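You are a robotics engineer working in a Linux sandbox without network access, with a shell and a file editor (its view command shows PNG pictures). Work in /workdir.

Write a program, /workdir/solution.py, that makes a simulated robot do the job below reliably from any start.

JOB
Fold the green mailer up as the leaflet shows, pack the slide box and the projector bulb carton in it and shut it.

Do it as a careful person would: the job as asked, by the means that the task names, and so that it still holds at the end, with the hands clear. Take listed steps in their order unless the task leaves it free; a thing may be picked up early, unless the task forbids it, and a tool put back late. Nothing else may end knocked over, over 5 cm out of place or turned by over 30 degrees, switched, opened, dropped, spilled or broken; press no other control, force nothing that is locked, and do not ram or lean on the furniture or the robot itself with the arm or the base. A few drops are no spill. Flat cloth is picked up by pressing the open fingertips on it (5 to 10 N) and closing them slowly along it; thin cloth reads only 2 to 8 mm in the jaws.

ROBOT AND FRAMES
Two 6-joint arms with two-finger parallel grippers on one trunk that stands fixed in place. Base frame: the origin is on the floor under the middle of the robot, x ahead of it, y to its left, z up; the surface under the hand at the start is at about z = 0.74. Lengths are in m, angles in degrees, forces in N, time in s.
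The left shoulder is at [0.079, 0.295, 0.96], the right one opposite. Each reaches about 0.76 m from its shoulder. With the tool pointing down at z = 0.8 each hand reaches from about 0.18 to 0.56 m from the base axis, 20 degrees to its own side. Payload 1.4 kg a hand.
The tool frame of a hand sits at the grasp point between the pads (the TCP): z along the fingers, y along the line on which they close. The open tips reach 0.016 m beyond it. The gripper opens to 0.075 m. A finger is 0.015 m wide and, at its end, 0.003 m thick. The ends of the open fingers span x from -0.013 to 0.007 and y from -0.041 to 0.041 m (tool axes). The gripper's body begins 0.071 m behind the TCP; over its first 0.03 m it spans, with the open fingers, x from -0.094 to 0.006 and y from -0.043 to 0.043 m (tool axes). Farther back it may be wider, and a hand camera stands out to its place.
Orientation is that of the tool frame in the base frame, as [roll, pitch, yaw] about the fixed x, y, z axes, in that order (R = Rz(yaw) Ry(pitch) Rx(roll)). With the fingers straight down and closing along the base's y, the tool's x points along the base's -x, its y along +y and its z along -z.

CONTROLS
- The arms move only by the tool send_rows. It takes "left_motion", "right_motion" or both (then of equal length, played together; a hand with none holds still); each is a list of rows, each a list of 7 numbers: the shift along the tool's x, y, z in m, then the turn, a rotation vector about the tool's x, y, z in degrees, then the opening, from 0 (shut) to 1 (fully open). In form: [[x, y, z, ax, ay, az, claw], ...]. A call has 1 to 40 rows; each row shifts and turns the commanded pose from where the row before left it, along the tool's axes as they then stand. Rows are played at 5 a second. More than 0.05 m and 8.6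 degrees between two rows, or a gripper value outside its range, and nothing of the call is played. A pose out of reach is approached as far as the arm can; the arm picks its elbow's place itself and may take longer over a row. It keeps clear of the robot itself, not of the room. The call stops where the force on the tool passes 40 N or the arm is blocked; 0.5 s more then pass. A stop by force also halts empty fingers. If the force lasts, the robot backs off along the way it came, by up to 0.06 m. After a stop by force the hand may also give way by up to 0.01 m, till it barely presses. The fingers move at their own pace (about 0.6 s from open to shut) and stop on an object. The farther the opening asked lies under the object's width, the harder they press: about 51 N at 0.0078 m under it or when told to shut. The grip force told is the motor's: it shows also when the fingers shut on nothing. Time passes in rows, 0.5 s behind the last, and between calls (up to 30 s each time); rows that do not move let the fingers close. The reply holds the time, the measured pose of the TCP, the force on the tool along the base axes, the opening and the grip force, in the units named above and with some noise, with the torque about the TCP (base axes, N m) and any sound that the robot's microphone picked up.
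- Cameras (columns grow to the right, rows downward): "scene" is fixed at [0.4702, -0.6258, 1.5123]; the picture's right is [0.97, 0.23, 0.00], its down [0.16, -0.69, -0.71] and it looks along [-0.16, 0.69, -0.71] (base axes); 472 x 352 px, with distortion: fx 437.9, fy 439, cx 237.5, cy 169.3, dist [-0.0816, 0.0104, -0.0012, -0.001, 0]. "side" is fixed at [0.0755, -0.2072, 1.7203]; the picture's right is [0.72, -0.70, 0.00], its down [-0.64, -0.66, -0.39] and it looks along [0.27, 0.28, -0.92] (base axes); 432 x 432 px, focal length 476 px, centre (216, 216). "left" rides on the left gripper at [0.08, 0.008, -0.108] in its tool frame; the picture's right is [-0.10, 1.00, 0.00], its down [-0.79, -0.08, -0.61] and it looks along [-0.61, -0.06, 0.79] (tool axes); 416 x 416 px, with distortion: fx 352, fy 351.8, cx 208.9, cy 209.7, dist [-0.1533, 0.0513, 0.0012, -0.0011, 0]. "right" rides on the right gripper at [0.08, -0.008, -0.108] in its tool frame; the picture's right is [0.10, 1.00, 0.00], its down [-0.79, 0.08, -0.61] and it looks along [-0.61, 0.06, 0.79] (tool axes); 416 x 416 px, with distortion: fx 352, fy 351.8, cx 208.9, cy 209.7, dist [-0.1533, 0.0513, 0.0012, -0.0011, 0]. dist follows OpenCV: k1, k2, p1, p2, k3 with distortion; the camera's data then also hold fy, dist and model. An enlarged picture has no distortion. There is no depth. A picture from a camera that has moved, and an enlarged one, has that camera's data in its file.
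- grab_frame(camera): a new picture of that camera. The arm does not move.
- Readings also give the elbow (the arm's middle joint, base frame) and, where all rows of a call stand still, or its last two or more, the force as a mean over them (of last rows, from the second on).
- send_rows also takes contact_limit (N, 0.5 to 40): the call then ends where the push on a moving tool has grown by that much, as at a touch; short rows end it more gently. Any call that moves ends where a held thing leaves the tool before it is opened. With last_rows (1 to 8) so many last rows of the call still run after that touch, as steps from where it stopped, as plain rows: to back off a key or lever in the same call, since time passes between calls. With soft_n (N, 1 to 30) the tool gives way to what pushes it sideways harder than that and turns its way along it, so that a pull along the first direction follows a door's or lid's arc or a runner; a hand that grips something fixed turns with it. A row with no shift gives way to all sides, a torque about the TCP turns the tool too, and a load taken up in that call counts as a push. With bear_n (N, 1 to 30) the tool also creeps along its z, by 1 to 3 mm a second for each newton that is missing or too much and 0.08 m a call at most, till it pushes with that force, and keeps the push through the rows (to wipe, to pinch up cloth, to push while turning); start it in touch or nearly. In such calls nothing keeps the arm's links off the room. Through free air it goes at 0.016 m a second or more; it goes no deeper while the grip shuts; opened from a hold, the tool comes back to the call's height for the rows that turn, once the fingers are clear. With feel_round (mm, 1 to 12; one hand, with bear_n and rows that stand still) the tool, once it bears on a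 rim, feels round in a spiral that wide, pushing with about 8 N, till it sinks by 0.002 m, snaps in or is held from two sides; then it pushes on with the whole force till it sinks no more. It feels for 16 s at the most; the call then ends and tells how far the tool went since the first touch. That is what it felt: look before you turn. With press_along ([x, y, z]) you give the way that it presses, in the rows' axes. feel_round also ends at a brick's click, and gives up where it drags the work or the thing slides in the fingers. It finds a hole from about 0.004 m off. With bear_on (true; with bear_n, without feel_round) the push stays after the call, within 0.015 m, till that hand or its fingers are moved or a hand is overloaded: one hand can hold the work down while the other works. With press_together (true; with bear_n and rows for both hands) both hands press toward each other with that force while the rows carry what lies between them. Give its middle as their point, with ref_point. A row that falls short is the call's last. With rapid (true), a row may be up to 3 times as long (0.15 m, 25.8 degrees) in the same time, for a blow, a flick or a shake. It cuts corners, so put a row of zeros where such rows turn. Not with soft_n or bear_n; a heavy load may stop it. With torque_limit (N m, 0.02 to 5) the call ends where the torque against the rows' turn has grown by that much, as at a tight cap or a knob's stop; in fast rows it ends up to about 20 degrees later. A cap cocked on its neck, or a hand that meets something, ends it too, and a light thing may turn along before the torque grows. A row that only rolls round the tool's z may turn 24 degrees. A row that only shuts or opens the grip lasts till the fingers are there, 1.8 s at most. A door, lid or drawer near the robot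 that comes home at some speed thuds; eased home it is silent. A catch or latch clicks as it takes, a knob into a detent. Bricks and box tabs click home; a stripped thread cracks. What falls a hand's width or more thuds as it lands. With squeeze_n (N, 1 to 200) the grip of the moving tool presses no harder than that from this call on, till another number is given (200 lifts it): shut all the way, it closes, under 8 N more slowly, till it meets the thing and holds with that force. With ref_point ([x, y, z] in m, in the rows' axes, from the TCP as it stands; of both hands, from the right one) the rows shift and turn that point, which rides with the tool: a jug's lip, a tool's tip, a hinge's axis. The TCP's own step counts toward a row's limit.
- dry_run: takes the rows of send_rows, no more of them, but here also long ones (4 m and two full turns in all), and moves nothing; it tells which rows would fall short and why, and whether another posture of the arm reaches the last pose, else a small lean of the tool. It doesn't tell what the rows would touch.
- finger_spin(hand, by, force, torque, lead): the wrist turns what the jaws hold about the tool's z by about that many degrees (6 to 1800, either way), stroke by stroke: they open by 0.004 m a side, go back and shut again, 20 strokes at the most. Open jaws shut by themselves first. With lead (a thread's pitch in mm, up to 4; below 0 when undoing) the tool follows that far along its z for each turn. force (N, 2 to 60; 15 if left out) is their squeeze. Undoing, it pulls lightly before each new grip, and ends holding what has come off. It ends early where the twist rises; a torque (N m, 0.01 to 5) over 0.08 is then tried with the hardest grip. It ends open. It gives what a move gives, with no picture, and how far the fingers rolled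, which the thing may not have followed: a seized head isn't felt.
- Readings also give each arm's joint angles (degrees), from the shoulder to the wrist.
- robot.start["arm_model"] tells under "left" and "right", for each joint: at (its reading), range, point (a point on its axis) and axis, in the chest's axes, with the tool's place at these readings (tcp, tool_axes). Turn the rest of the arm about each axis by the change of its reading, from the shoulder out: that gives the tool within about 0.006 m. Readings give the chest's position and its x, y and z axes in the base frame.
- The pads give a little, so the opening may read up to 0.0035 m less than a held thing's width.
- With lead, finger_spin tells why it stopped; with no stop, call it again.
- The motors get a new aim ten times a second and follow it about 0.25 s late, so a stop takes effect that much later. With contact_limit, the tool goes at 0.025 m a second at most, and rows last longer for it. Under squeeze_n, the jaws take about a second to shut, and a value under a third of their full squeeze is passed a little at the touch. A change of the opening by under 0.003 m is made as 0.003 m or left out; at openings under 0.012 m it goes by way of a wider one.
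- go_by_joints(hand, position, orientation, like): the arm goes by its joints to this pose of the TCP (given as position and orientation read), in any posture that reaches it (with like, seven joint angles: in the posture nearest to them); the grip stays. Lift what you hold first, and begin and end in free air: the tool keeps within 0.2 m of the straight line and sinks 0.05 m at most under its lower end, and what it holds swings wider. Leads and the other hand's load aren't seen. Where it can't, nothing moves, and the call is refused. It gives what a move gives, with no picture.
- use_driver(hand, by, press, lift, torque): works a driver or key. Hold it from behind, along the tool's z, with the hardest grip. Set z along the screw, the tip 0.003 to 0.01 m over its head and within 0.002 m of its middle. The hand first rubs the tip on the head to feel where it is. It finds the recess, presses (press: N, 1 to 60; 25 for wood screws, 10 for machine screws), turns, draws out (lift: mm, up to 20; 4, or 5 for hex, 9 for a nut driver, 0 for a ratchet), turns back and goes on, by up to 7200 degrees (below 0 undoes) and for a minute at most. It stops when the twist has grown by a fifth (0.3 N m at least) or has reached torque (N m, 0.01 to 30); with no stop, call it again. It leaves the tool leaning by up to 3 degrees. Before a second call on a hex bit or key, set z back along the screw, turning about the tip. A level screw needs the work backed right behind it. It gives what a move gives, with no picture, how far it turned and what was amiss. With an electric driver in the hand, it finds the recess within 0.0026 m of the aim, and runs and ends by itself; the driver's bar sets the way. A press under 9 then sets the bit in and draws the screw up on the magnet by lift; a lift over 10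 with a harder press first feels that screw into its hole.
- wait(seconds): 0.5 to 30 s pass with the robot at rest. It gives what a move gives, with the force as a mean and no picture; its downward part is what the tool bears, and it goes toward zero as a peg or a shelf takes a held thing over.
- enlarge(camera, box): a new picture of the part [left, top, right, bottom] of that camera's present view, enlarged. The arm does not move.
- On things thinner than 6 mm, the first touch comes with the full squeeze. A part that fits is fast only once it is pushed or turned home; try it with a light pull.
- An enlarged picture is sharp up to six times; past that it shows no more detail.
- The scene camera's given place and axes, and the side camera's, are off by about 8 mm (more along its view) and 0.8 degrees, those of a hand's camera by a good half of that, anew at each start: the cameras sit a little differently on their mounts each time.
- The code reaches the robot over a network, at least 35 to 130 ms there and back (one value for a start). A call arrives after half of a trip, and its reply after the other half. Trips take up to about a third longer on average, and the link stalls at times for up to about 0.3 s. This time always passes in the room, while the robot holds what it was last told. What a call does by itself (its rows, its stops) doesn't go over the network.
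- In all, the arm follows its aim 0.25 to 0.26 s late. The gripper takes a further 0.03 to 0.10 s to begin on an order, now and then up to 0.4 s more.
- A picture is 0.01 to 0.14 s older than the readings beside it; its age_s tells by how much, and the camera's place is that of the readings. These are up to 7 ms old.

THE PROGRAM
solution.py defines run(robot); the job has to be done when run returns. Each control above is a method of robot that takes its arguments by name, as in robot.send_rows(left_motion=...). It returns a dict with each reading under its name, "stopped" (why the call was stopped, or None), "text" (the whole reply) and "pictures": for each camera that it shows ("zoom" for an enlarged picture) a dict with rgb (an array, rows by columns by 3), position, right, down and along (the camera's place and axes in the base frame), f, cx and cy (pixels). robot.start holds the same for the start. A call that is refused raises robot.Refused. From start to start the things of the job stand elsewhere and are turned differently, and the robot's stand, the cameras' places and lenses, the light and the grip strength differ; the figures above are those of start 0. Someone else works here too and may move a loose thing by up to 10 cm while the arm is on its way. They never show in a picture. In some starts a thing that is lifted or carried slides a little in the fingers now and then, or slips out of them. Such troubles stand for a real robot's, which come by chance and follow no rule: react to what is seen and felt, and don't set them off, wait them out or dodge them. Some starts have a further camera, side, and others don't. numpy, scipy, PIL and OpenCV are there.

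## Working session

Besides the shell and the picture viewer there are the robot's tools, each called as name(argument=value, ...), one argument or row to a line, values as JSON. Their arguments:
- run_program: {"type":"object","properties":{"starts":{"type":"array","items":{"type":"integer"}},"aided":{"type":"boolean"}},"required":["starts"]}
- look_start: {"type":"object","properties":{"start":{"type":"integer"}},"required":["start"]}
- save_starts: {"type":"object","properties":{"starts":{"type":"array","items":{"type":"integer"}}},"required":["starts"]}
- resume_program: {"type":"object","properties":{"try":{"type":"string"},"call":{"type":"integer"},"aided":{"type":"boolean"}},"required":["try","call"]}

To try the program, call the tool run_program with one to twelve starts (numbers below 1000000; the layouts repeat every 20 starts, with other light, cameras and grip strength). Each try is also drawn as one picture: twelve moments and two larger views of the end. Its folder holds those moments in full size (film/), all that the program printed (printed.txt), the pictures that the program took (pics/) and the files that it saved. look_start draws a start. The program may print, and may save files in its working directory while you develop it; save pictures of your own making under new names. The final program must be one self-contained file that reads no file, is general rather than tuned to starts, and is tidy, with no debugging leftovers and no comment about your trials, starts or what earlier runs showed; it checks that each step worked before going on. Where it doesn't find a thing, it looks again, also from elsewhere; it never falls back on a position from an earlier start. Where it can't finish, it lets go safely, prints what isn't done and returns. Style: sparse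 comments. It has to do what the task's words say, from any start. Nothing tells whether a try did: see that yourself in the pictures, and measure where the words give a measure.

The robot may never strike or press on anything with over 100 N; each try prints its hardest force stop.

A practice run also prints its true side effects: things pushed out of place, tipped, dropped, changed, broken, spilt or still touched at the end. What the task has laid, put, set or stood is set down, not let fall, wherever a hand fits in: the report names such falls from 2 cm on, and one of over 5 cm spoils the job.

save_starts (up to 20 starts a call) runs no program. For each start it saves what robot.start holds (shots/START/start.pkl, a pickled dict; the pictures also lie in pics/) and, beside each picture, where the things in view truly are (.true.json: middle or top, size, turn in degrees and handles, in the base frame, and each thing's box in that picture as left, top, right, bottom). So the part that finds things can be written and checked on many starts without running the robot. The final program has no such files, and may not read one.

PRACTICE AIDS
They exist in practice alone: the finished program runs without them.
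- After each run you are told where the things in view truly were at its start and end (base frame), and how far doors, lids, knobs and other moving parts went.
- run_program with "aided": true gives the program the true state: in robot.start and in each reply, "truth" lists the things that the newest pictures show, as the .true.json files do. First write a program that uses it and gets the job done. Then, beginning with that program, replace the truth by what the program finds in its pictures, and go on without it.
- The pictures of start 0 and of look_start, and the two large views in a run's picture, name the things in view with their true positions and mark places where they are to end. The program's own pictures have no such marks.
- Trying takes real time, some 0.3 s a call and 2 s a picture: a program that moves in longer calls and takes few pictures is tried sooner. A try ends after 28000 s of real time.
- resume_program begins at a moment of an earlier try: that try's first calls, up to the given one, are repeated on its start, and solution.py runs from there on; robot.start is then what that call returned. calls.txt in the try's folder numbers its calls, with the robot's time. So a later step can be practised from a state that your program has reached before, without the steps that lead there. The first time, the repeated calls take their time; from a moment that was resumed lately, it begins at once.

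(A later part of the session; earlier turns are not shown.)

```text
truly, at the start (base frame, m): green mailer middle [0.283, 0.184, 0.741], turned -124.0 degrees; slide box middle [0.484, 0.311, 0.749], turned 95.0 degrees; green mailer inside top [0.287, 0.182, 0.743], turned -124.0 degrees; projector bulb carton middle [0.302, -0.078, 0.749], turned -52.0 degrees; green mailer right back ear middle [0.295, 0.053, 0.741], turned to 0.0 degrees (shut 90.0, open 0.0); green mailer right wall top middle [0.199, 0.058, 0.741], turned to -0.0 degrees (shut 90.0, open 0.0); green mailer right lid wing middle [0.368, 0.012, 0.741], turned to 0.0 degrees (shut 90.0, open 0.0); green mailer right inner wall middle [0.179, 0.029, 0.741], turned to -0.0 degrees (shut 90.0, open 0.0); green mailer right outer wall middle [0.219, 0.087, 0.741], turned to -0.0 degrees (shut 90.0, open 0.0); green mailer back wall middle [0.353, 0.137, 0.741], turned to -0.0 degrees (shut 90.0, open 0.0); green mailer lid middle [0.422, 0.091, 0.741], turned to -0.0 degrees (shut 90.0, open 0.0); green mailer right front ear middle [0.158, 0.144, 0.741], turned to -0.0 degrees (shut 90.0, open 0.0); green mailer left front ear middle [0.272, 0.315, 0.741], turned to -0.0 degrees (shut 90.0, open 0.0); green mailer left outer wall middle [0.348, 0.28, 0.741], turned to -0.0 degrees (shut 90.0, open 0.0); green mailer left wall top middle [0.368, 0.31, 0.741], turned to -0.0 degrees (shut 90.0, open 0.0); green mailer left inner wall middle [0.387, 0.339, 0.741], turned to -0.0 degrees (shut 90.0, open 0.0)
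truly, at the end (base frame, m): green mailer middle [0.359, 0.012, 0.741], turned -85.0 degrees; slide box middle [0.363, 0.01, 0.752], turned 94.0 degrees; green mailer inside top [0.363, 0.013, 0.743], turned -85.0 degrees; projector bulb carton middle [0.362, 0.012, 0.771], turned 93.0 degrees; cartridge fuse middle [0.271, -0.38, 0.761], turned -90.0 degrees; cartridge fuse middle [0.319, -0.38, 0.761], turned -90.0 degrees; main plug middle [0.39, -0.38, 0.772], turned -90.0 degrees; knurled panel nut middle [0.21, -0.409, 0.755], turned -90.0 degrees; fuse parts board middle [0.3, -0.38, 0.752], turned -90.0 degrees; knurled panel nut middle [0.21, -0.351, 0.755], turned -90.0 degrees; panel cover middle [0.208, -0.63, 0.751], turned -90.0 degrees; fuse panel middle [0.375, -0.63, 0.763], turned -90.0 degrees; scrap tray middle [0.4, 0.615, 0.754], turned -90.0 degrees; green mailer left wall top middle [0.353, 0.092, 0.807], turned to 85.9 degrees (shut 90.0, open 0.0); green mailer left outer wall middle [0.352, 0.096, 0.774], turned to 89.6 degrees (shut 90.0, open 0.0); green mailer left front ear middle [0.324, 0.09, 0.773], turned to 89.4 degrees (shut 90.0, open 0.0)
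truly, parts that move: green mailer right back ear turns from 90 (shut) to 0 (open) degrees: 0 at the start, -14.3 to 172 on the way, 89.5 at the end; green mailer right wall top turns from 90 (shut) to 0 (open) degrees: -0 at the start, -0.7 to 98.2 on the way, 82.1 at the end; green mailer right lid wing turns from 90 (shut) to 0 (open) degrees: 0 at the start, -0.6 to 171.9 on the way, 96.4 at the end; green mailer right inner wall turns from 90 (shut) to 0 (open) degrees: -0 at the start, -0 to 110.2 on the way, 97.2 at the end; green mailer right outer wall turns from 90 (shut) to 0 (open) degrees: -0 at the start, -1.7 to 90.5 on the way, 89.6 at the end; green mailer back wall turns from 90 (shut) to 0 (open) degrees: -0 at the start, -0 to 101.1 on the way, 91.2 at the end; green mailer lid turns from 90 (shut) to 0 (open) degrees: -0 at the start, -13.3 to 91.5 on the way, 91.5 at the end; green mailer right front ear turns from 90 (shut) to 0 (open) degrees: -0 at the start, -10.1 to 172 on the way, 89.5 at the end

start 88: the program ran to its end; ended at 823 s after 552 calls; force stops 0; side effects: none; picture: runs/146_start88/film.png
truly, at the start (base frame, m): green mailer middle [0.279, -0.001, 0.741], turned -83.0 degrees; slide box middle [0.383, 0.339, 0.749], turned -109.0 degrees; green mailer inside top [0.283, 0.0, 0.743], turned -83.0 degrees; projector bulb carton middle [0.42, -0.165, 0.749], turned -68.0 degrees; green mailer right outer wall middle [0.294, -0.116, 0.741], turned to -0.0 degrees (shut 90.0, open 0.0); green mailer right wall top middle [0.298, -0.151, 0.741], turned to -0.0 degrees (shut 90.0, open 0.0); green mailer right back ear middle [0.374, -0.092, 0.741], turned to 0.0 degrees (shut 90.0, open 0.0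); green mailer right inner wall middle [0.303, -0.186, 0.741], turned to -0.0 degrees (shut 90.0, open 0.0); scrap tray middle [0.4, 0.615, 0.754], turned -90.0 degrees; green mailer right front ear middle [0.21, -0.113, 0.741], turned to -0.0 degrees (shut 90.0, open 0.0); green mailer back wall middle [0.363, 0.01, 0.741], turned to -0.0 degrees (shut 90.0, open 0.0); worn impeller middle [0.22, 0.66, 0.753], turned -90.0 degrees; green mailer right lid wing middle [0.456, -0.075, 0.741], turned to 0.0 degrees (shut 90.0, open 0.0); green mailer front wall middle [0.196, -0.011, 0.741], turned to 0.0 degrees (shut 90.0, open 0.0); green mailer lid middle [0.445, 0.02, 0.741], turned to -0.0 degrees (shut 90.0, open 0.0); pump strainer middle [0.325, 0.85, 0.904], turned -90.0 degrees
truly, at the end (base frame, m): green mailer middle [0.36, 0.021, 0.741], turned -86.0 degrees; slide box middle [0.362, 0.019, 0.752], turned 95.0 degrees; green mailer inside top [0.364, 0.021, 0.743], turned -86.0 degrees; projector bulb carton middle [0.364, 0.018, 0.771], turned 95.0 degrees; cartridge fuse middle [0.271, -0.38, 0.761], turned -90.0 degrees; cartridge fuse middle [0.319, -0.38, 0.761], turned -90.0 degrees; knurled panel nut middle [0.21, -0.409, 0.755], turned -90.0 degrees; main plug middle [0.39, -0.38, 0.772], turned -90.0 degrees; fuse parts board middle [0.3, -0.38, 0.752], turned -90.0 degrees; knurled panel nut middle [0.21, -0.351, 0.755], turned -90.0 degrees; panel cover middle [0.208, -0.63, 0.751], turned -90.0 degrees; fuse panel middle [0.375, -0.63, 0.763], turned -90.0 degrees; green mailer left wall top middle [0.353, 0.101, 0.807], turned to 83.3 degrees (shut 90.0, open 0.0); green mailer left outer wall middle [0.353, 0.104, 0.774], turned to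 89.6 degrees (shut 90.0, open 0.0); green mailer left front ear middle [0.324, 0.098, 0.773], turned to 89.5 degrees (shut 90.0, open 0.0); green mailer left inner wall middle [0.354, 0.097, 0.776], turned to 96.0 degrees (shut 90.0, open 0.0)
truly, parts that move: green mailer right outer wall turns from 90 (shut) to 0 (open) degrees: -0 at the start, -1.4 to 90.5 on the way, 89.6 at the end; green mailer right wall top turns from 90 (shut) to 0 (open) degrees: -0 at the start, -1 to 98.2 on the way, 87.6 at the end; green mailer right back ear turns from 90 (shut) to 0 (open) degrees: 0 at the start, -14 to 172 on the way, 89.5 at the end; green mailer right inner wall turns from 90 (shut) to 0 (open) degrees: -0 at the start, -0 to 104.9 on the way, 91.7 at the end; green mailer right front ear turns from 90 (shut) to 0 (open) degrees: -0 at the start, -18.7 to 171.8 on the way, 89.4 at the end; green mailer back wall turns from 90 (shut) to 0 (open) degrees: -0 at the start, -0 to 98.6 on the way, 91.2 at the end; green mailer right lid wing turns from 90 (shut) to 0 (open) degrees: 0 at the start, -0.7 to 165 on the way, 92.5 at the end; green mailer front wall turns from 90 (shut) to 0 (open) degrees: 0 at the start, 0 to 144.9 on the way, 89.2 at the end

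start 92: the program ran to its end; ended at 724 s after 484 calls; force stops 0; side effects: none; picture: runs/146_start92/film.png
truly, at the start (base frame, m): green mailer middle [0.323, 0.011, 0.741], turned -102.0 degrees; slide box middle [0.522, 0.168, 0.749], turned -6.0 degrees; green mailer inside top [0.327, 0.01, 0.743], turned -102.0 degrees; projector bulb carton middle [0.497, -0.241, 0.749], turned 120.0 degrees; knurled panel nut middle [0.26, -0.501, 0.755], turned -90.0 degrees; cartridge fuse middle [0.321, -0.53, 0.761], turned -90.0 degrees; knurled panel nut middle [0.26, -0.559, 0.755], turned -90.0 degrees; cartridge fuse middle [0.369, -0.53, 0.761], turned -90.0 degrees; worn impeller middle [0.27, 0.51, 0.753], turned -90.0 degrees; fuse parts board middle [0.35, -0.53, 0.752], turned -90.0 degrees; main plug middle [0.44, -0.53, 0.772], turned -90.0 degrees; pump strainer middle [0.375, 0.7, 0.904], turned -90.0 degrees; pump housing middle [0.384, 0.692, 0.869], turned -90.0 degrees; scrap tray middle [0.45, 0.465, 0.754], turned -90.0 degrees; pump gasket middle [0.375, 0.7, 0.841], turned -90.0 degrees; pump motor middle [0.375, 0.7, 0.828], turned -90.0 degrees
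truly, at the end (base frame, m): green mailer middle [0.372, -0.004, 0.741], turned -90.0 degrees; slide box middle [0.48, 0.298, 0.749], turned 0.0 degrees; green mailer inside top [0.376, -0.004, 0.743], turned -90.0 degrees; projector bulb carton middle [0.385, -0.288, 0.749], turned -132.0 degrees; knurled panel nut middle [0.26, -0.501, 0.755], turned -90.0 degrees; worn impeller middle [0.27, 0.51, 0.753], turned -90.0 degrees; knurled panel nut middle [0.26, -0.559, 0.755], turned -90.0 degrees; fuse parts board middle [0.35, -0.53, 0.752], turned -90.0 degrees; main plug middle [0.44, -0.53, 0.772], turned -90.0 degrees; scrap tray middle [0.45, 0.465, 0.754], turned -90.0 degrees; pump strainer middle [0.375, 0.7, 0.904], turned -90.0 degrees; pump housing middle [0.384, 0.692, 0.869], turned -90.0 degrees; steel wing nut middle [0.437, 0.7, 0.917], turned -90.0 degrees; green mailer left inner wall middle [0.371, 0.159, 0.789], turned to 43.8 degrees (shut 90.0, open 0.0); green mailer right inner wall middle [0.374, -0.191, 0.742], turned to 0.2 degrees (shut 90.0, open 0.0); pump motor middle [0.375, 0.7, 0.828], turned -90.0 degrees
truly, parts that move: green mailer left inner wall turns from 90 (shut) to 0 (open) degrees: -0 at the start, -0.1 to 108 on the way, 43.8 at the end; green mailer right inner wall turns from 90 (shut) to 0 (open) degrees: -0 at the start, -0 to 1.3 on the way, 0.2 at the end; green mailer left wall top turns from 90 (shut) to 0 (open) degrees: -0 at the start, -1.1 to 91.3 on the way, 13.9 at the end; green mailer back wall turns from 90 (shut) to 0 (open) degrees: -0 at the start, -0 to 95.1 on the way, 79.8 at the end; green mailer left back ear turns from 90 (shut) to 0 (open) degrees: 0 at the start, -15.3 to 171.3 on the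 way, 96.4 at the end; green mailer left outer wall turns from 90 (shut) to 0 (open) degrees: -0 at the start, -0.1 to 91.2 on the way, 12.6 at the end; green mailer lid turns from 90 (shut) to 0 (open) degrees: -0 at the start, -2.9 to 0.1 on the way, -0.2 at the end; green mailer right back ear turns from 90 (shut) to 0 (open) degrees: 0 at the start, -14.4 to 170 on the way, 95 at the end

start 93: the program ran to its end; ended at 960 s after 653 calls; force stops 0; side effects: none; picture: runs/146_start93/film.png
truly, at the start (base frame, m): green mailer middle [0.3, 0.041, 0.741], turned -92.0 degrees; slide box middle [0.473, 0.268, 0.749], turned 179.0 degrees; green mailer inside top [0.304, 0.041, 0.743], turned -92.0 degrees; projector bulb carton middle [0.524, -0.243, 0.749], turned 118.0 degrees; cartridge fuse middle [0.369, -0.43, 0.761], turned -90.0 degrees; cartridge fuse middle [0.321, -0.43, 0.761], turned -90.0 degrees; main plug middle [0.44, -0.43, 0.772], turned -90.0 degrees; worn impeller middle [0.27, 0.61, 0.753], turned -90.0 degrees; knurled panel nut middle [0.26, -0.459, 0.755], turned -90.0 degrees; fuse parts board middle [0.35, -0.43, 0.752], turned -90.0 degrees; knurled panel nut middle [0.26, -0.401, 0.755], turned -90.0 degrees; scrap tray middle [0.45, 0.565, 0.754], turned -90.0 degrees; pump strainer middle [0.375, 0.8, 0.904], turned -90.0 degrees; pump housing middle [0.384, 0.792, 0.869], turned -90.0 degrees; pump gasket middle [0.375, 0.8, 0.841], turned -90.0 degrees; panel cover middle [0.258, -0.68, 0.751], turned -90.0 degrees
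truly, at the end (base frame, m): green mailer middle [0.479, 0.012, 0.741], turned -94.0 degrees; slide box middle [0.475, 0.014, 0.752], turned 85.0 degrees; green mailer inside top [0.483, 0.011, 0.743], turned -94.0 degrees; projector bulb carton middle [0.475, 0.013, 0.771], turned -97.0 degrees; cartridge fuse middle [0.321, -0.43, 0.761], turned -90.0 degrees; knurled panel nut middle [0.26, -0.401, 0.755], turned -90.0 degrees; knurled panel nut middle [0.26, -0.459, 0.755], turned -90.0 degrees; cartridge fuse middle [0.369, -0.43, 0.761], turned -90.0 degrees; fuse parts board middle [0.35, -0.43, 0.752], turned -90.0 degrees; main plug middle [0.44, -0.43, 0.772], turned -90.0 degrees; worn impeller middle [0.27, 0.61, 0.753], turned -90.0 degrees; scrap tray middle [0.45, 0.565, 0.754], turned -90.0 degrees; steel wing nut middle [0.344, 0.746, 0.917], turned -90.0 degrees; panel cover middle [0.258, -0.68, 0.751], turned -90.0 degrees; fuse panel middle [0.425, -0.68, 0.763], turned -90.0 degrees; pump strainer middle [0.375, 0.8, 0.904], turned -90.0 degrees
truly, parts that move: green mailer left inner wall turns from 90 (shut) to 0 (open) degrees: -0 at the start, -0.1 to 110.7 on the way, 99.1 at the end; green mailer left wall top turns from 90 (shut) to 0 (open) degrees: -0 at the start, -0 to 90.6 on the way, 80.2 at the end; green mailer left outer wall turns from 90 (shut) to 0 (open) degrees: -0 at the start, -0.1 to 90.5 on the way, 89.6 at the end; green mailer back wall turns from 90 (shut) to 0 (open) degrees: -0 at the start, -0 to 95.4 on the way, 90.5 at the end; green mailer lid turns from 90 (shut) to 0 (open) degrees: -0 at the start, -7.4 to 79.1 on the way, 44.4 at the end; green mailer right back ear turns from 90 (shut) to 0 (open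) degrees: 0 at the start, -14.5 to 172 on the way, 89.5 at the end; green mailer left back ear turns from 90 (shut) to 0 (open) degrees: 0 at the start, -15.3 to 172 on the way, 89.5 at the end; green mailer right lid wing turns from 90 (shut) to 0 (open) degrees: 0 at the start, -0.7 to 164.7 on the way, 92.1 at the end

start 94: the program ran to its end; ended at 948 s after 650 calls; force stops 0; side effects: none; picture: runs/146_start94/film.png
truly, at the start (base frame, m): green mailer middle [0.294, 0.06, 0.741], turned -89.0 degrees; slide box middle [0.56, 0.434, 0.749], turned 132.0 degrees; green mailer inside top [0.298, 0.06, 0.743], turned -89.0 degrees; projector bulb carton middle [0.462, -0.129, 0.749], turned -60.0 degrees; main plug middle [0.44, -0.38, 0.772], turned -90.0 degrees; cartridge fuse middle [0.369, -0.38, 0.761], turned -90.0 degrees; cartridge fuse middle [0.321, -0.38, 0.761], turned -90.0 degrees; fuse parts board middle [0.35, -0.38, 0.752], turned -90.0 degrees; knurled panel nut middle [0.26, -0.409, 0.755], turned -90.0 degrees; knurled panel nut middle [0.26, -0.351, 0.755], turned -90.0 degrees; fuse panel middle [0.425, -0.63, 0.763], turned -90.0 degrees; worn impeller middle [0.27, 0.66, 0.753], turned -90.0 degrees; panel cover middle [0.258, -0.63, 0.751], turned -90.0 degrees; fuse panel leaflet middle [0.639, -0.63, 0.873], turned -90.0 degrees; scrap tray middle [0.45, 0.615, 0.754], turned -90.0 degrees; green mailer left inner wall middle [0.29, 0.247, 0.741], turned to -0.0 degrees (shut 90.0, open 0.0)
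truly, at the end (base frame, m): green mailer middle [0.475, -0.004, 0.741], turned -100.0 degrees; slide box middle [0.473, -0.006, 0.752], turned -100.0 degrees; green mailer inside top [0.479, -0.005, 0.743], turned -100.0 degrees; projector bulb carton middle [0.476, -0.005, 0.771], turned 80.0 degrees; knurled panel nut middle [0.26, -0.409, 0.755], turned -90.0 degrees; cartridge fuse middle [0.321, -0.38, 0.761], turned -90.0 degrees; knurled panel nut middle [0.26, -0.351, 0.755], turned -90.0 degrees; cartridge fuse middle [0.369, -0.38, 0.761], turned -90.0 degrees; fuse parts board middle [0.35, -0.38, 0.752], turned -90.0 degrees; main plug middle [0.44, -0.38, 0.772], turned -90.0 degrees; panel cover middle [0.258, -0.63, 0.751], turned -90.0 degrees; worn impeller middle [0.27, 0.66, 0.753], turned -90.0 degrees; fuse panel middle [0.425, -0.63, 0.763], turned -90.0 degrees; scrap tray middle [0.45, 0.615, 0.754], turned -90.0 degrees; steel wing nut middle [0.344, 0.796, 0.917], turned -90.0 degrees; green mailer right wall top middle [0.462, -0.083, 0.807], turned to 83.9 degrees (shut 90.0, open 0.0)
truly, parts that move: green mailer left inner wall turns from 90 (shut) to 0 (open) degrees: -0 at the start, -0 to 109.6 on the way, 87.5 at the end; green mailer left wall top turns from 90 (shut) to 0 (open) degrees: -0 at the start, -0 to 94.1 on the way, 91.9 at the end; green mailer left outer wall turns from 90 (shut) to 0 (open) degrees: -0 at the start, -0.3 to 90.7 on the way, 89.6 at the end; green mailer back wall turns from 90 (shut) to 0 (open) degrees: -0 at the start, -0 to 99.1 on the way, 90.8 at the end; green mailer left back ear turns from 90 (shut) to 0 (open) degrees: 0 at the start, -15.8 to 170.4 on the way, 89.5 at the end; green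 mailer right back ear turns from 90 (shut) to 0 (open) degrees: 0 at the start, -14.4 to 171.8 on the way, 89.5 at the end; green mailer lid turns from 90 (shut) to 0 (open) degrees: -0 at the start, -6.6 to 74.9 on the way, 41.9 at the end; green mailer right outer wall turns from 90 (shut) to 0 (open) degrees: -0 at the start, -2.3 to 90.5 on the way, 89.6 at the end

start 95: the program ran to its end; ended at 802 s after 564 calls; force stops 0; side effects: none; picture: runs/146_start95/film.png
truly, at the start (base frame, m): green mailer middle [0.316, 0.019, 0.741], turned -95.0 degrees; slide box middle [0.566, 0.312, 0.749], turned 92.0 degrees; green mailer inside top [0.32, 0.019, 0.743], turned -95.0 degrees; projector bulb carton middle [0.577, -0.217, 0.749], turned 15.0 degrees; knurled panel nut middle [0.31, -0.459, 0.755], turned -90.0 degrees; knurled panel nut middle [0.31, -0.401, 0.755], turned -90.0 degrees; cartridge fuse middle [0.371, -0.43, 0.761], turned -90.0 degrees; cartridge fuse middle [0.419, -0.43, 0.761], turned -90.0 degrees; worn impeller middle [0.32, 0.61, 0.753], turned -90.0 degrees; fuse parts board middle [0.4, -0.43, 0.752], turned -90.0 degrees; main plug middle [0.49, -0.43, 0.772], turned -90.0 degrees; panel cover middle [0.308, -0.68, 0.751], turned -90.0 degrees; scrap tray middle [0.5, 0.565, 0.754], turned -90.0 degrees; green mailer left inner wall middle [0.332, 0.205, 0.741], turned to -0.0 degrees (shut 90.0, open 0.0); green mailer right inner wall middle [0.3, -0.167, 0.741], turned to -0.0 degrees (shut 90.0, open 0.0); fuse panel middle [0.475, -0.68, 0.763], turned -90.0 degrees
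truly, at the end (base frame, m): green mailer middle [0.359, 0.02, 0.741], turned -91.0 degrees; slide box middle [0.36, 0.02, 0.752], turned 89.0 degrees; green mailer inside top [0.363, 0.02, 0.743], turned -91.0 degrees; projector bulb carton middle [0.36, 0.02, 0.771], turned 89.0 degrees; knurled panel nut middle [0.31, -0.401, 0.755], turned -90.0 degrees; knurled panel nut middle [0.31, -0.459, 0.755], turned -90.0 degrees; cartridge fuse middle [0.371, -0.43, 0.761], turned -90.0 degrees; cartridge fuse middle [0.419, -0.43, 0.761], turned -90.0 degrees; fuse parts board middle [0.4, -0.43, 0.752], turned -90.0 degrees; main plug middle [0.49, -0.43, 0.772], turned -90.0 degrees; panel cover middle [0.308, -0.68, 0.751], turned -90.0 degrees; scrap tray middle [0.5, 0.565, 0.754], turned -90.0 degrees; green mailer left wall top middle [0.361, 0.1, 0.807], turned to 80.8 degrees (shut 90.0, open 0.0); green mailer left front ear middle [0.332, 0.1, 0.773], turned to 89.5 degrees (shut 90.0, open 0.0); green mailer left outer wall middle [0.361, 0.103, 0.774], turned to 89.6 degrees (shut 90.0, open 0.0); green mailer left inner wall middle [0.361, 0.096, 0.776], turned to 98.5 degrees (shut 90.0, open 0.0)
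truly, parts that move: green mailer left inner wall turns from 90 (shut) to 0 (open) degrees: -0 at the start, -0 to 110 on the way, 98.5 at the end; green mailer right inner wall turns from 90 (shut) to 0 (open) degrees: -0 at the start, -0 to 106.5 on the way, 95.9 at the end; green mailer left wall top turns from 90 (shut) to 0 (open) degrees: -0 at the start, -0 to 91.4 on the way, 80.8 at the end; green mailer left outer wall turns from 90 (shut) to 0 (open) degrees: -0 at the start, -0.1 to 90.6 on the way, 89.6 at the end; green mailer back wall turns from 90 (shut) to 0 (open) degrees: -0 at the start, -0 to 96.2 on the way, 91.2 at the end; green mailer right back ear turns from 90 (shut) to 0 (open) degrees: 0 at the start, -14.5 to 172 on the way, 89.5 at the end; green mailer right outer wall turns from 90 (shut) to 0 (open) degrees: -0 at the start, -0.8 to 90.5 on the way, 89.6 at the end; green mailer left back ear turns from 90 (shut) to 0 (open) degrees: 0 at the start, -15.2 to 172 on the way, 89.5 at the end

start 96: the program ran to its end; ended at 839 s after 579 calls; force stops 0; side effects: none; picture: runs/146_start96/film.png
truly, at the start (base frame, m): green mailer middle [0.414, -0.036, 0.741], turned -57.0 degrees; slide box middle [0.598, 0.247, 0.749], turned -161.0 degrees; green mailer inside top [0.417, -0.034, 0.743], turned -57.0 degrees; projector bulb carton middle [0.622, -0.124, 0.749], turned -128.0 degrees; green mailer right front ear middle [0.401, -0.168, 0.741], turned to -0.0 degrees (shut 90.0, open 0.0); green mailer right outer wall middle [0.477, -0.133, 0.741], turned to -0.0 degrees (shut 90.0, open 0.0); green mailer right wall top middle [0.497, -0.163, 0.741], turned to -0.0 degrees (shut 90.0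, open 0.0); green mailer front wall middle [0.344, -0.082, 0.741], turned to 0.0 degrees (shut 90.0, open 0.0); green mailer right inner wall middle [0.516, -0.193, 0.741], turned to -0.0 degrees (shut 90.0, open 0.0); steel wing nut middle [0.444, 0.646, 0.917], turned -90.0 degrees; green mailer right back ear middle [0.539, -0.077, 0.741], turned to 0.0 degrees (shut 90.0, open 0.0); worn impeller middle [0.37, 0.51, 0.753], turned -90.0 degrees; green mailer left front ear middle [0.288, 0.004, 0.741], turned to -0.0 degrees (shut 90.0, open 0.0); green mailer back wall middle [0.484, 0.01, 0.741], turned to -0.0 degrees (shut 90.0, open 0.0); green mailer left outer wall middle [0.35, 0.06, 0.741], turned to -0.0 degrees (shut 90.0, open 0.0); pump strainer middle [0.475, 0.7, 0.904], turned -90.0 degrees
truly, at the end (base frame, m): green mailer middle [0.346, 0.014, 0.741], turned -91.0 degrees; slide box middle [0.346, 0.012, 0.752], turned 90.0 degrees; green mailer inside top [0.35, 0.014, 0.743], turned -91.0 degrees; projector bulb carton middle [0.348, 0.014, 0.771], turned -91.0 degrees; knurled panel nut middle [0.36, -0.501, 0.755], turned -90.0 degrees; worn impeller middle [0.37, 0.51, 0.753], turned -90.0 degrees; knurled panel nut middle [0.36, -0.559, 0.755], turned -90.0 degrees; cartridge fuse middle [0.421, -0.53, 0.761], turned -90.0 degrees; steel wing nut middle [0.444, 0.646, 0.917], turned -90.0 degrees; cartridge fuse middle [0.469, -0.53, 0.761], turned -90.0 degrees; fuse parts board middle [0.45, -0.53, 0.752], turned -90.0 degrees; pump strainer middle [0.475, 0.7, 0.904], turned -90.0 degrees; main plug middle [0.54, -0.53, 0.772], turned -90.0 degrees; pump housing middle [0.484, 0.692, 0.869], turned -90.0 degrees; scrap tray middle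 [0.55, 0.465, 0.754], turned -90.0 degrees; pump gasket middle [0.475, 0.7, 0.841], turned -90.0 degrees
truly, parts that move: green mailer right front ear turns from 90 (shut) to 0 (open) degrees: -0 at the start, -17 to 172 on the way, 89.5 at the end; green mailer right outer wall turns from 90 (shut) to 0 (open) degrees: -0 at the start, -1.4 to 90.5 on the way, 89.6 at the end; green mailer right wall top turns from 90 (shut) to 0 (open) degrees: -0 at the start, -1.1 to 98.2 on the way, 82.8 at the end; green mailer front wall turns from 90 (shut) to 0 (open) degrees: 0 at the start, -0.6 to 144.2 on the way, 89.2 at the end; green mailer right inner wall turns from 90 (shut) to 0 (open) degrees: -0 at the start, -0 to 107.1 on the way, 96.6 at the end; green mailer right back ear turns from 90 (shut) to 0 (open) degrees: 0 at the start, -14.6 to 172 on the way, 89.5 at the end; green mailer left front ear turns from 90 (shut) to 0 (open) degrees: -0 at the start, -17 to 172 on the way, 89.5 at the end; green mailer back wall turns from 90 (shut) to 0 (open) degrees: -0 at the start, -0 to 95 on the way, 91.2 at the end

start 97: the program ran to its end; ended at 871 s after 612 calls; force stops 0; side effects: none; picture: runs/146_start97/film.png
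truly, at the start (base frame, m): green mailer middle [0.283, 0.124, 0.741], turned -66.0 degrees; slide box middle [0.388, 0.392, 0.749], turned -74.0 degrees; green mailer inside top [0.286, 0.125, 0.743], turned -66.0 degrees; projector bulb carton middle [0.385, -0.162, 0.749], turned 47.0 degrees; green mailer right front ear middle [0.25, -0.004, 0.741], turned to -0.0 degrees (shut 90.0, open 0.0); green mailer right wall top middle [0.345, -0.015, 0.741], turned to -0.0 degrees (shut 90.0, open 0.0); green mailer right outer wall middle [0.331, 0.018, 0.741], turned to -0.0 degrees (shut 90.0, open 0.0); green mailer right inner wall middle [0.36, -0.046, 0.741], turned to -0.0 degrees (shut 90.0, open 0.0); green mailer front wall middle [0.207, 0.089, 0.741], turned to 0.0 degrees (shut 90.0, open 0.0); green mailer right back ear middle [0.4, 0.064, 0.741], turned to 0.0 degrees (shut 90.0, open 0.0); green mailer left back ear middle [0.316, 0.251, 0.741], turned to 0.0 degrees (shut 90.0, open 0.0); green mailer left wall top middle [0.22, 0.262, 0.741], turned to -0.0 degrees (shut 90.0, open 0.0); green mailer left outer wall middle [0.235, 0.229, 0.741], turned to -0.0 degrees (shut 90.0, open 0.0); green mailer left inner wall middle [0.206, 0.294, 0.741], turned to -0.0 degrees (shut 90.0, open 0.0); green mailer back wall middle [0.359, 0.158, 0.741], turned to -0.0 degrees (shut 90.0, open 0.0); green mailer left lid wing middle [0.395, 0.28, 0.741], turned to 0.0 degrees (shut 90.0, open 0.0)
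truly, at the end (base frame, m): green mailer middle [0.37, 0.018, 0.741], turned -90.0 degrees; slide box middle [0.374, 0.021, 0.752], turned -90.0 degrees; green mailer inside top [0.374, 0.018, 0.743], turned -90.0 degrees; projector bulb carton middle [0.375, 0.015, 0.771], turned 91.0 degrees; cartridge fuse middle [0.271, -0.38, 0.761], turned -90.0 degrees; cartridge fuse middle [0.319, -0.38, 0.761], turned -90.0 degrees; main plug middle [0.39, -0.38, 0.772], turned -90.0 degrees; knurled panel nut middle [0.21, -0.409, 0.755], turned -90.0 degrees; fuse parts board middle [0.3, -0.38, 0.752], turned -90.0 degrees; knurled panel nut middle [0.21, -0.351, 0.755], turned -90.0 degrees; scrap tray middle [0.4, 0.615, 0.754], turned -90.0 degrees; panel cover middle [0.208, -0.63, 0.751], turned -90.0 degrees; fuse panel middle [0.375, -0.63, 0.763], turned -90.0 degrees; green mailer left wall top middle [0.369, 0.098, 0.807], turned to 79.9 degrees (shut 90.0, open 0.0); green mailer left front ear middle [0.34, 0.098, 0.773], turned to 89.5 degrees (shut 90.0, open 0.0); green mailer left outer wall middle [0.369, 0.102, 0.774], turned to 89.7 degrees (shut 90.0, open 0.0)
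truly, parts that move: green mailer right front ear turns from 90 (shut) to 0 (open) degrees: -0 at the start, -9 to 172 on the way, 89.5 at the end; green mailer right wall top turns from 90 (shut) to 0 (open) degrees: -0 at the start, -1.1 to 98.1 on the way, 87.6 at the end; green mailer right outer wall turns from 90 (shut) to 0 (open) degrees: -0 at the start, -1.3 to 90.5 on the way, 89.6 at the end; green mailer right inner wall turns from 90 (shut) to 0 (open) degrees: -0 at the start, -0 to 108.5 on the way, 91.8 at the end; green mailer front wall turns from 90 (shut) to 0 (open) degrees: 0 at the start, 0 to 140.9 on the way, 89.2 at the end; green mailer right back ear turns from 90 (shut) to 0 (open) degrees: 0 at the start, -14.2 to 171.8 on the way, 89.5 at the end; green mailer left back ear turns from 90 (shut) to 0 (open) degrees: 0 at the start, -14.7 to 168.8 on the way, 89.5 at the end; green mailer left wall top turns from 90 (shut) to 0 (open) degrees: -0 at the start, -0 to 89.8 on the way, 79.9 at the end

start 99: the program ran to its end; ended at 863 s after 600 calls; force stops 0; side effects: none; picture: runs/146_start99/film.png
truly, at the start (base frame, m): green mailer middle [0.247, -0.025, 0.741], turned -65.0 degrees; slide box middle [0.377, 0.215, 0.749], turned -173.0 degrees; green mailer inside top [0.251, -0.024, 0.743], turned -65.0 degrees; projector bulb carton middle [0.482, -0.277, 0.749], turned -90.0 degrees; green mailer left lid wing middle [0.358, 0.131, 0.741], turned to 0.0 degrees (shut 90.0, open 0.0); green mailer left back ear middle [0.279, 0.103, 0.741], turned to 0.0 degrees (shut 90.0, open 0.0); cartridge fuse middle [0.271, -0.53, 0.761], turned -90.0 degrees; knurled panel nut middle [0.21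, -0.501, 0.755], turned -90.0 degrees; green mailer lid middle [0.398, 0.045, 0.741], turned to -0.0 degrees (shut 90.0, open 0.0); cartridge fuse middle [0.319, -0.53, 0.761], turned -90.0 degrees; green mailer tuck flap middle [0.47, 0.078, 0.741], turned to -0.0 degrees (shut 90.0, open 0.0); knurled panel nut middle [0.21, -0.559, 0.755], turned -90.0 degrees; fuse parts board middle [0.3, -0.53, 0.752], turned -90.0 degrees; green mailer back wall middle [0.324, 0.01, 0.741], turned to -0.0 degrees (shut 90.0, open 0.0); main plug middle [0.39, -0.53, 0.772], turned -90.0 degrees; green mailer left outer wall middle [0.199, 0.08, 0.741], turned to -0.0 degrees (shut 90.0, open 0.0)
truly, at the end (base frame, m): green mailer middle [0.375, 0.015, 0.741], turned -91.0 degrees; slide box middle [0.376, 0.016, 0.752], turned 89.0 degrees; green mailer inside top [0.379, 0.015, 0.743], turned -91.0 degrees; projector bulb carton middle [0.377, 0.015, 0.771], turned 89.0 degrees; steel wing nut middle [0.294, 0.646, 0.917], turned -90.0 degrees; cartridge fuse middle [0.271, -0.53, 0.761], turned -90.0 degrees; knurled panel nut middle [0.21, -0.501, 0.755], turned -90.0 degrees; cartridge fuse middle [0.319, -0.53, 0.761], turned -90.0 degrees; worn impeller middle [0.22, 0.51, 0.753], turned -90.0 degrees; scrap tray middle [0.4, 0.465, 0.754], turned -90.0 degrees; main plug middle [0.39, -0.53, 0.772], turned -90.0 degrees; fuse parts board middle [0.3, -0.53, 0.752], turned -90.0 degrees; knurled panel nut middle [0.21, -0.559, 0.755], turned -90.0 degrees; pump strainer middle [0.325, 0.7, 0.904], turned -90.0 degrees; pump housing middle [0.334, 0.692, 0.869], turned -90.0 degrees; steel wing nut middle [0.387, 0.7, 0.917], turned -90.0 degrees
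truly, parts that move: green mailer left lid wing turns from 90 (shut) to 0 (open) degrees: 0 at the start, -4 to 172 on the way, 97.2 at the end; green mailer left back ear turns from 90 (shut) to 0 (open) degrees: 0 at the start, -14.9 to 172 on the way, 89.5 at the end; green mailer lid turns from 90 (shut) to 0 (open) degrees: -0 at the start, -6.2 to 91.5 on the way, 91.5 at the end; green mailer tuck flap turns from 90 (shut) to 0 (open) degrees: -0 at the start, -0 to 115.4 on the way, 88.1 at the end; green mailer back wall turns from 90 (shut) to 0 (open) degrees: -0 at the start, -0 to 101 on the way, 90.8 at the end; green mailer left outer wall turns from 90 (shut) to 0 (open) degrees: -0 at the start, -0.8 to 90.6 on the way, 89.6 at the end; green mailer right inner wall turns from 90 (shut) to 0 (open) degrees: -0 at the start, -0 to 107.7 on the way, 96.6 at the end; green mailer right wall top turns from 90 (shut) to 0 (open) degrees: -0 at the start, -1.1 to 98.4 on the way, 82.7 at the end
```

```bash
cd /workdir; cat st.sh lg.sh; for s in 80 83 85 86 88 92 93 94 95 96 97 99; do echo "== $s"; grep -v '^ ' runs/146_start$s/printed.txt | tail -6 | cut -c1-220; done
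```

```text
#!/bin/bash
# st.sh run n : how each ended
for d in runs/$1_start*; do echo "#### ${d##*_} $(grep '==' $d/log.txt | tail -1) $(grep -i error $d/printed.txt | tail -1 | cut -c1-150)"; grep -v '^==\|^end' $d/log.txt | tail -${2:-1} | cut -c1-200; done
#!/bin/bash
# lg.sh run from_stage [to_stage] : part of each log
for d in runs/$1_start*; do echo "#### ${d##*_}"; awk -v a="$2" -v b="$3" 'BEGIN{p=(a=="")} p{print} $1=="=="&&$2==a{p=1} $1=="=="&&$2==b{exit}' $d/log.txt | cut -c1-170; done
== 80
== 83
== 85
== 86
== 88
== 92
== 93
== 94
== 95
== 96
== 97
== 99
```

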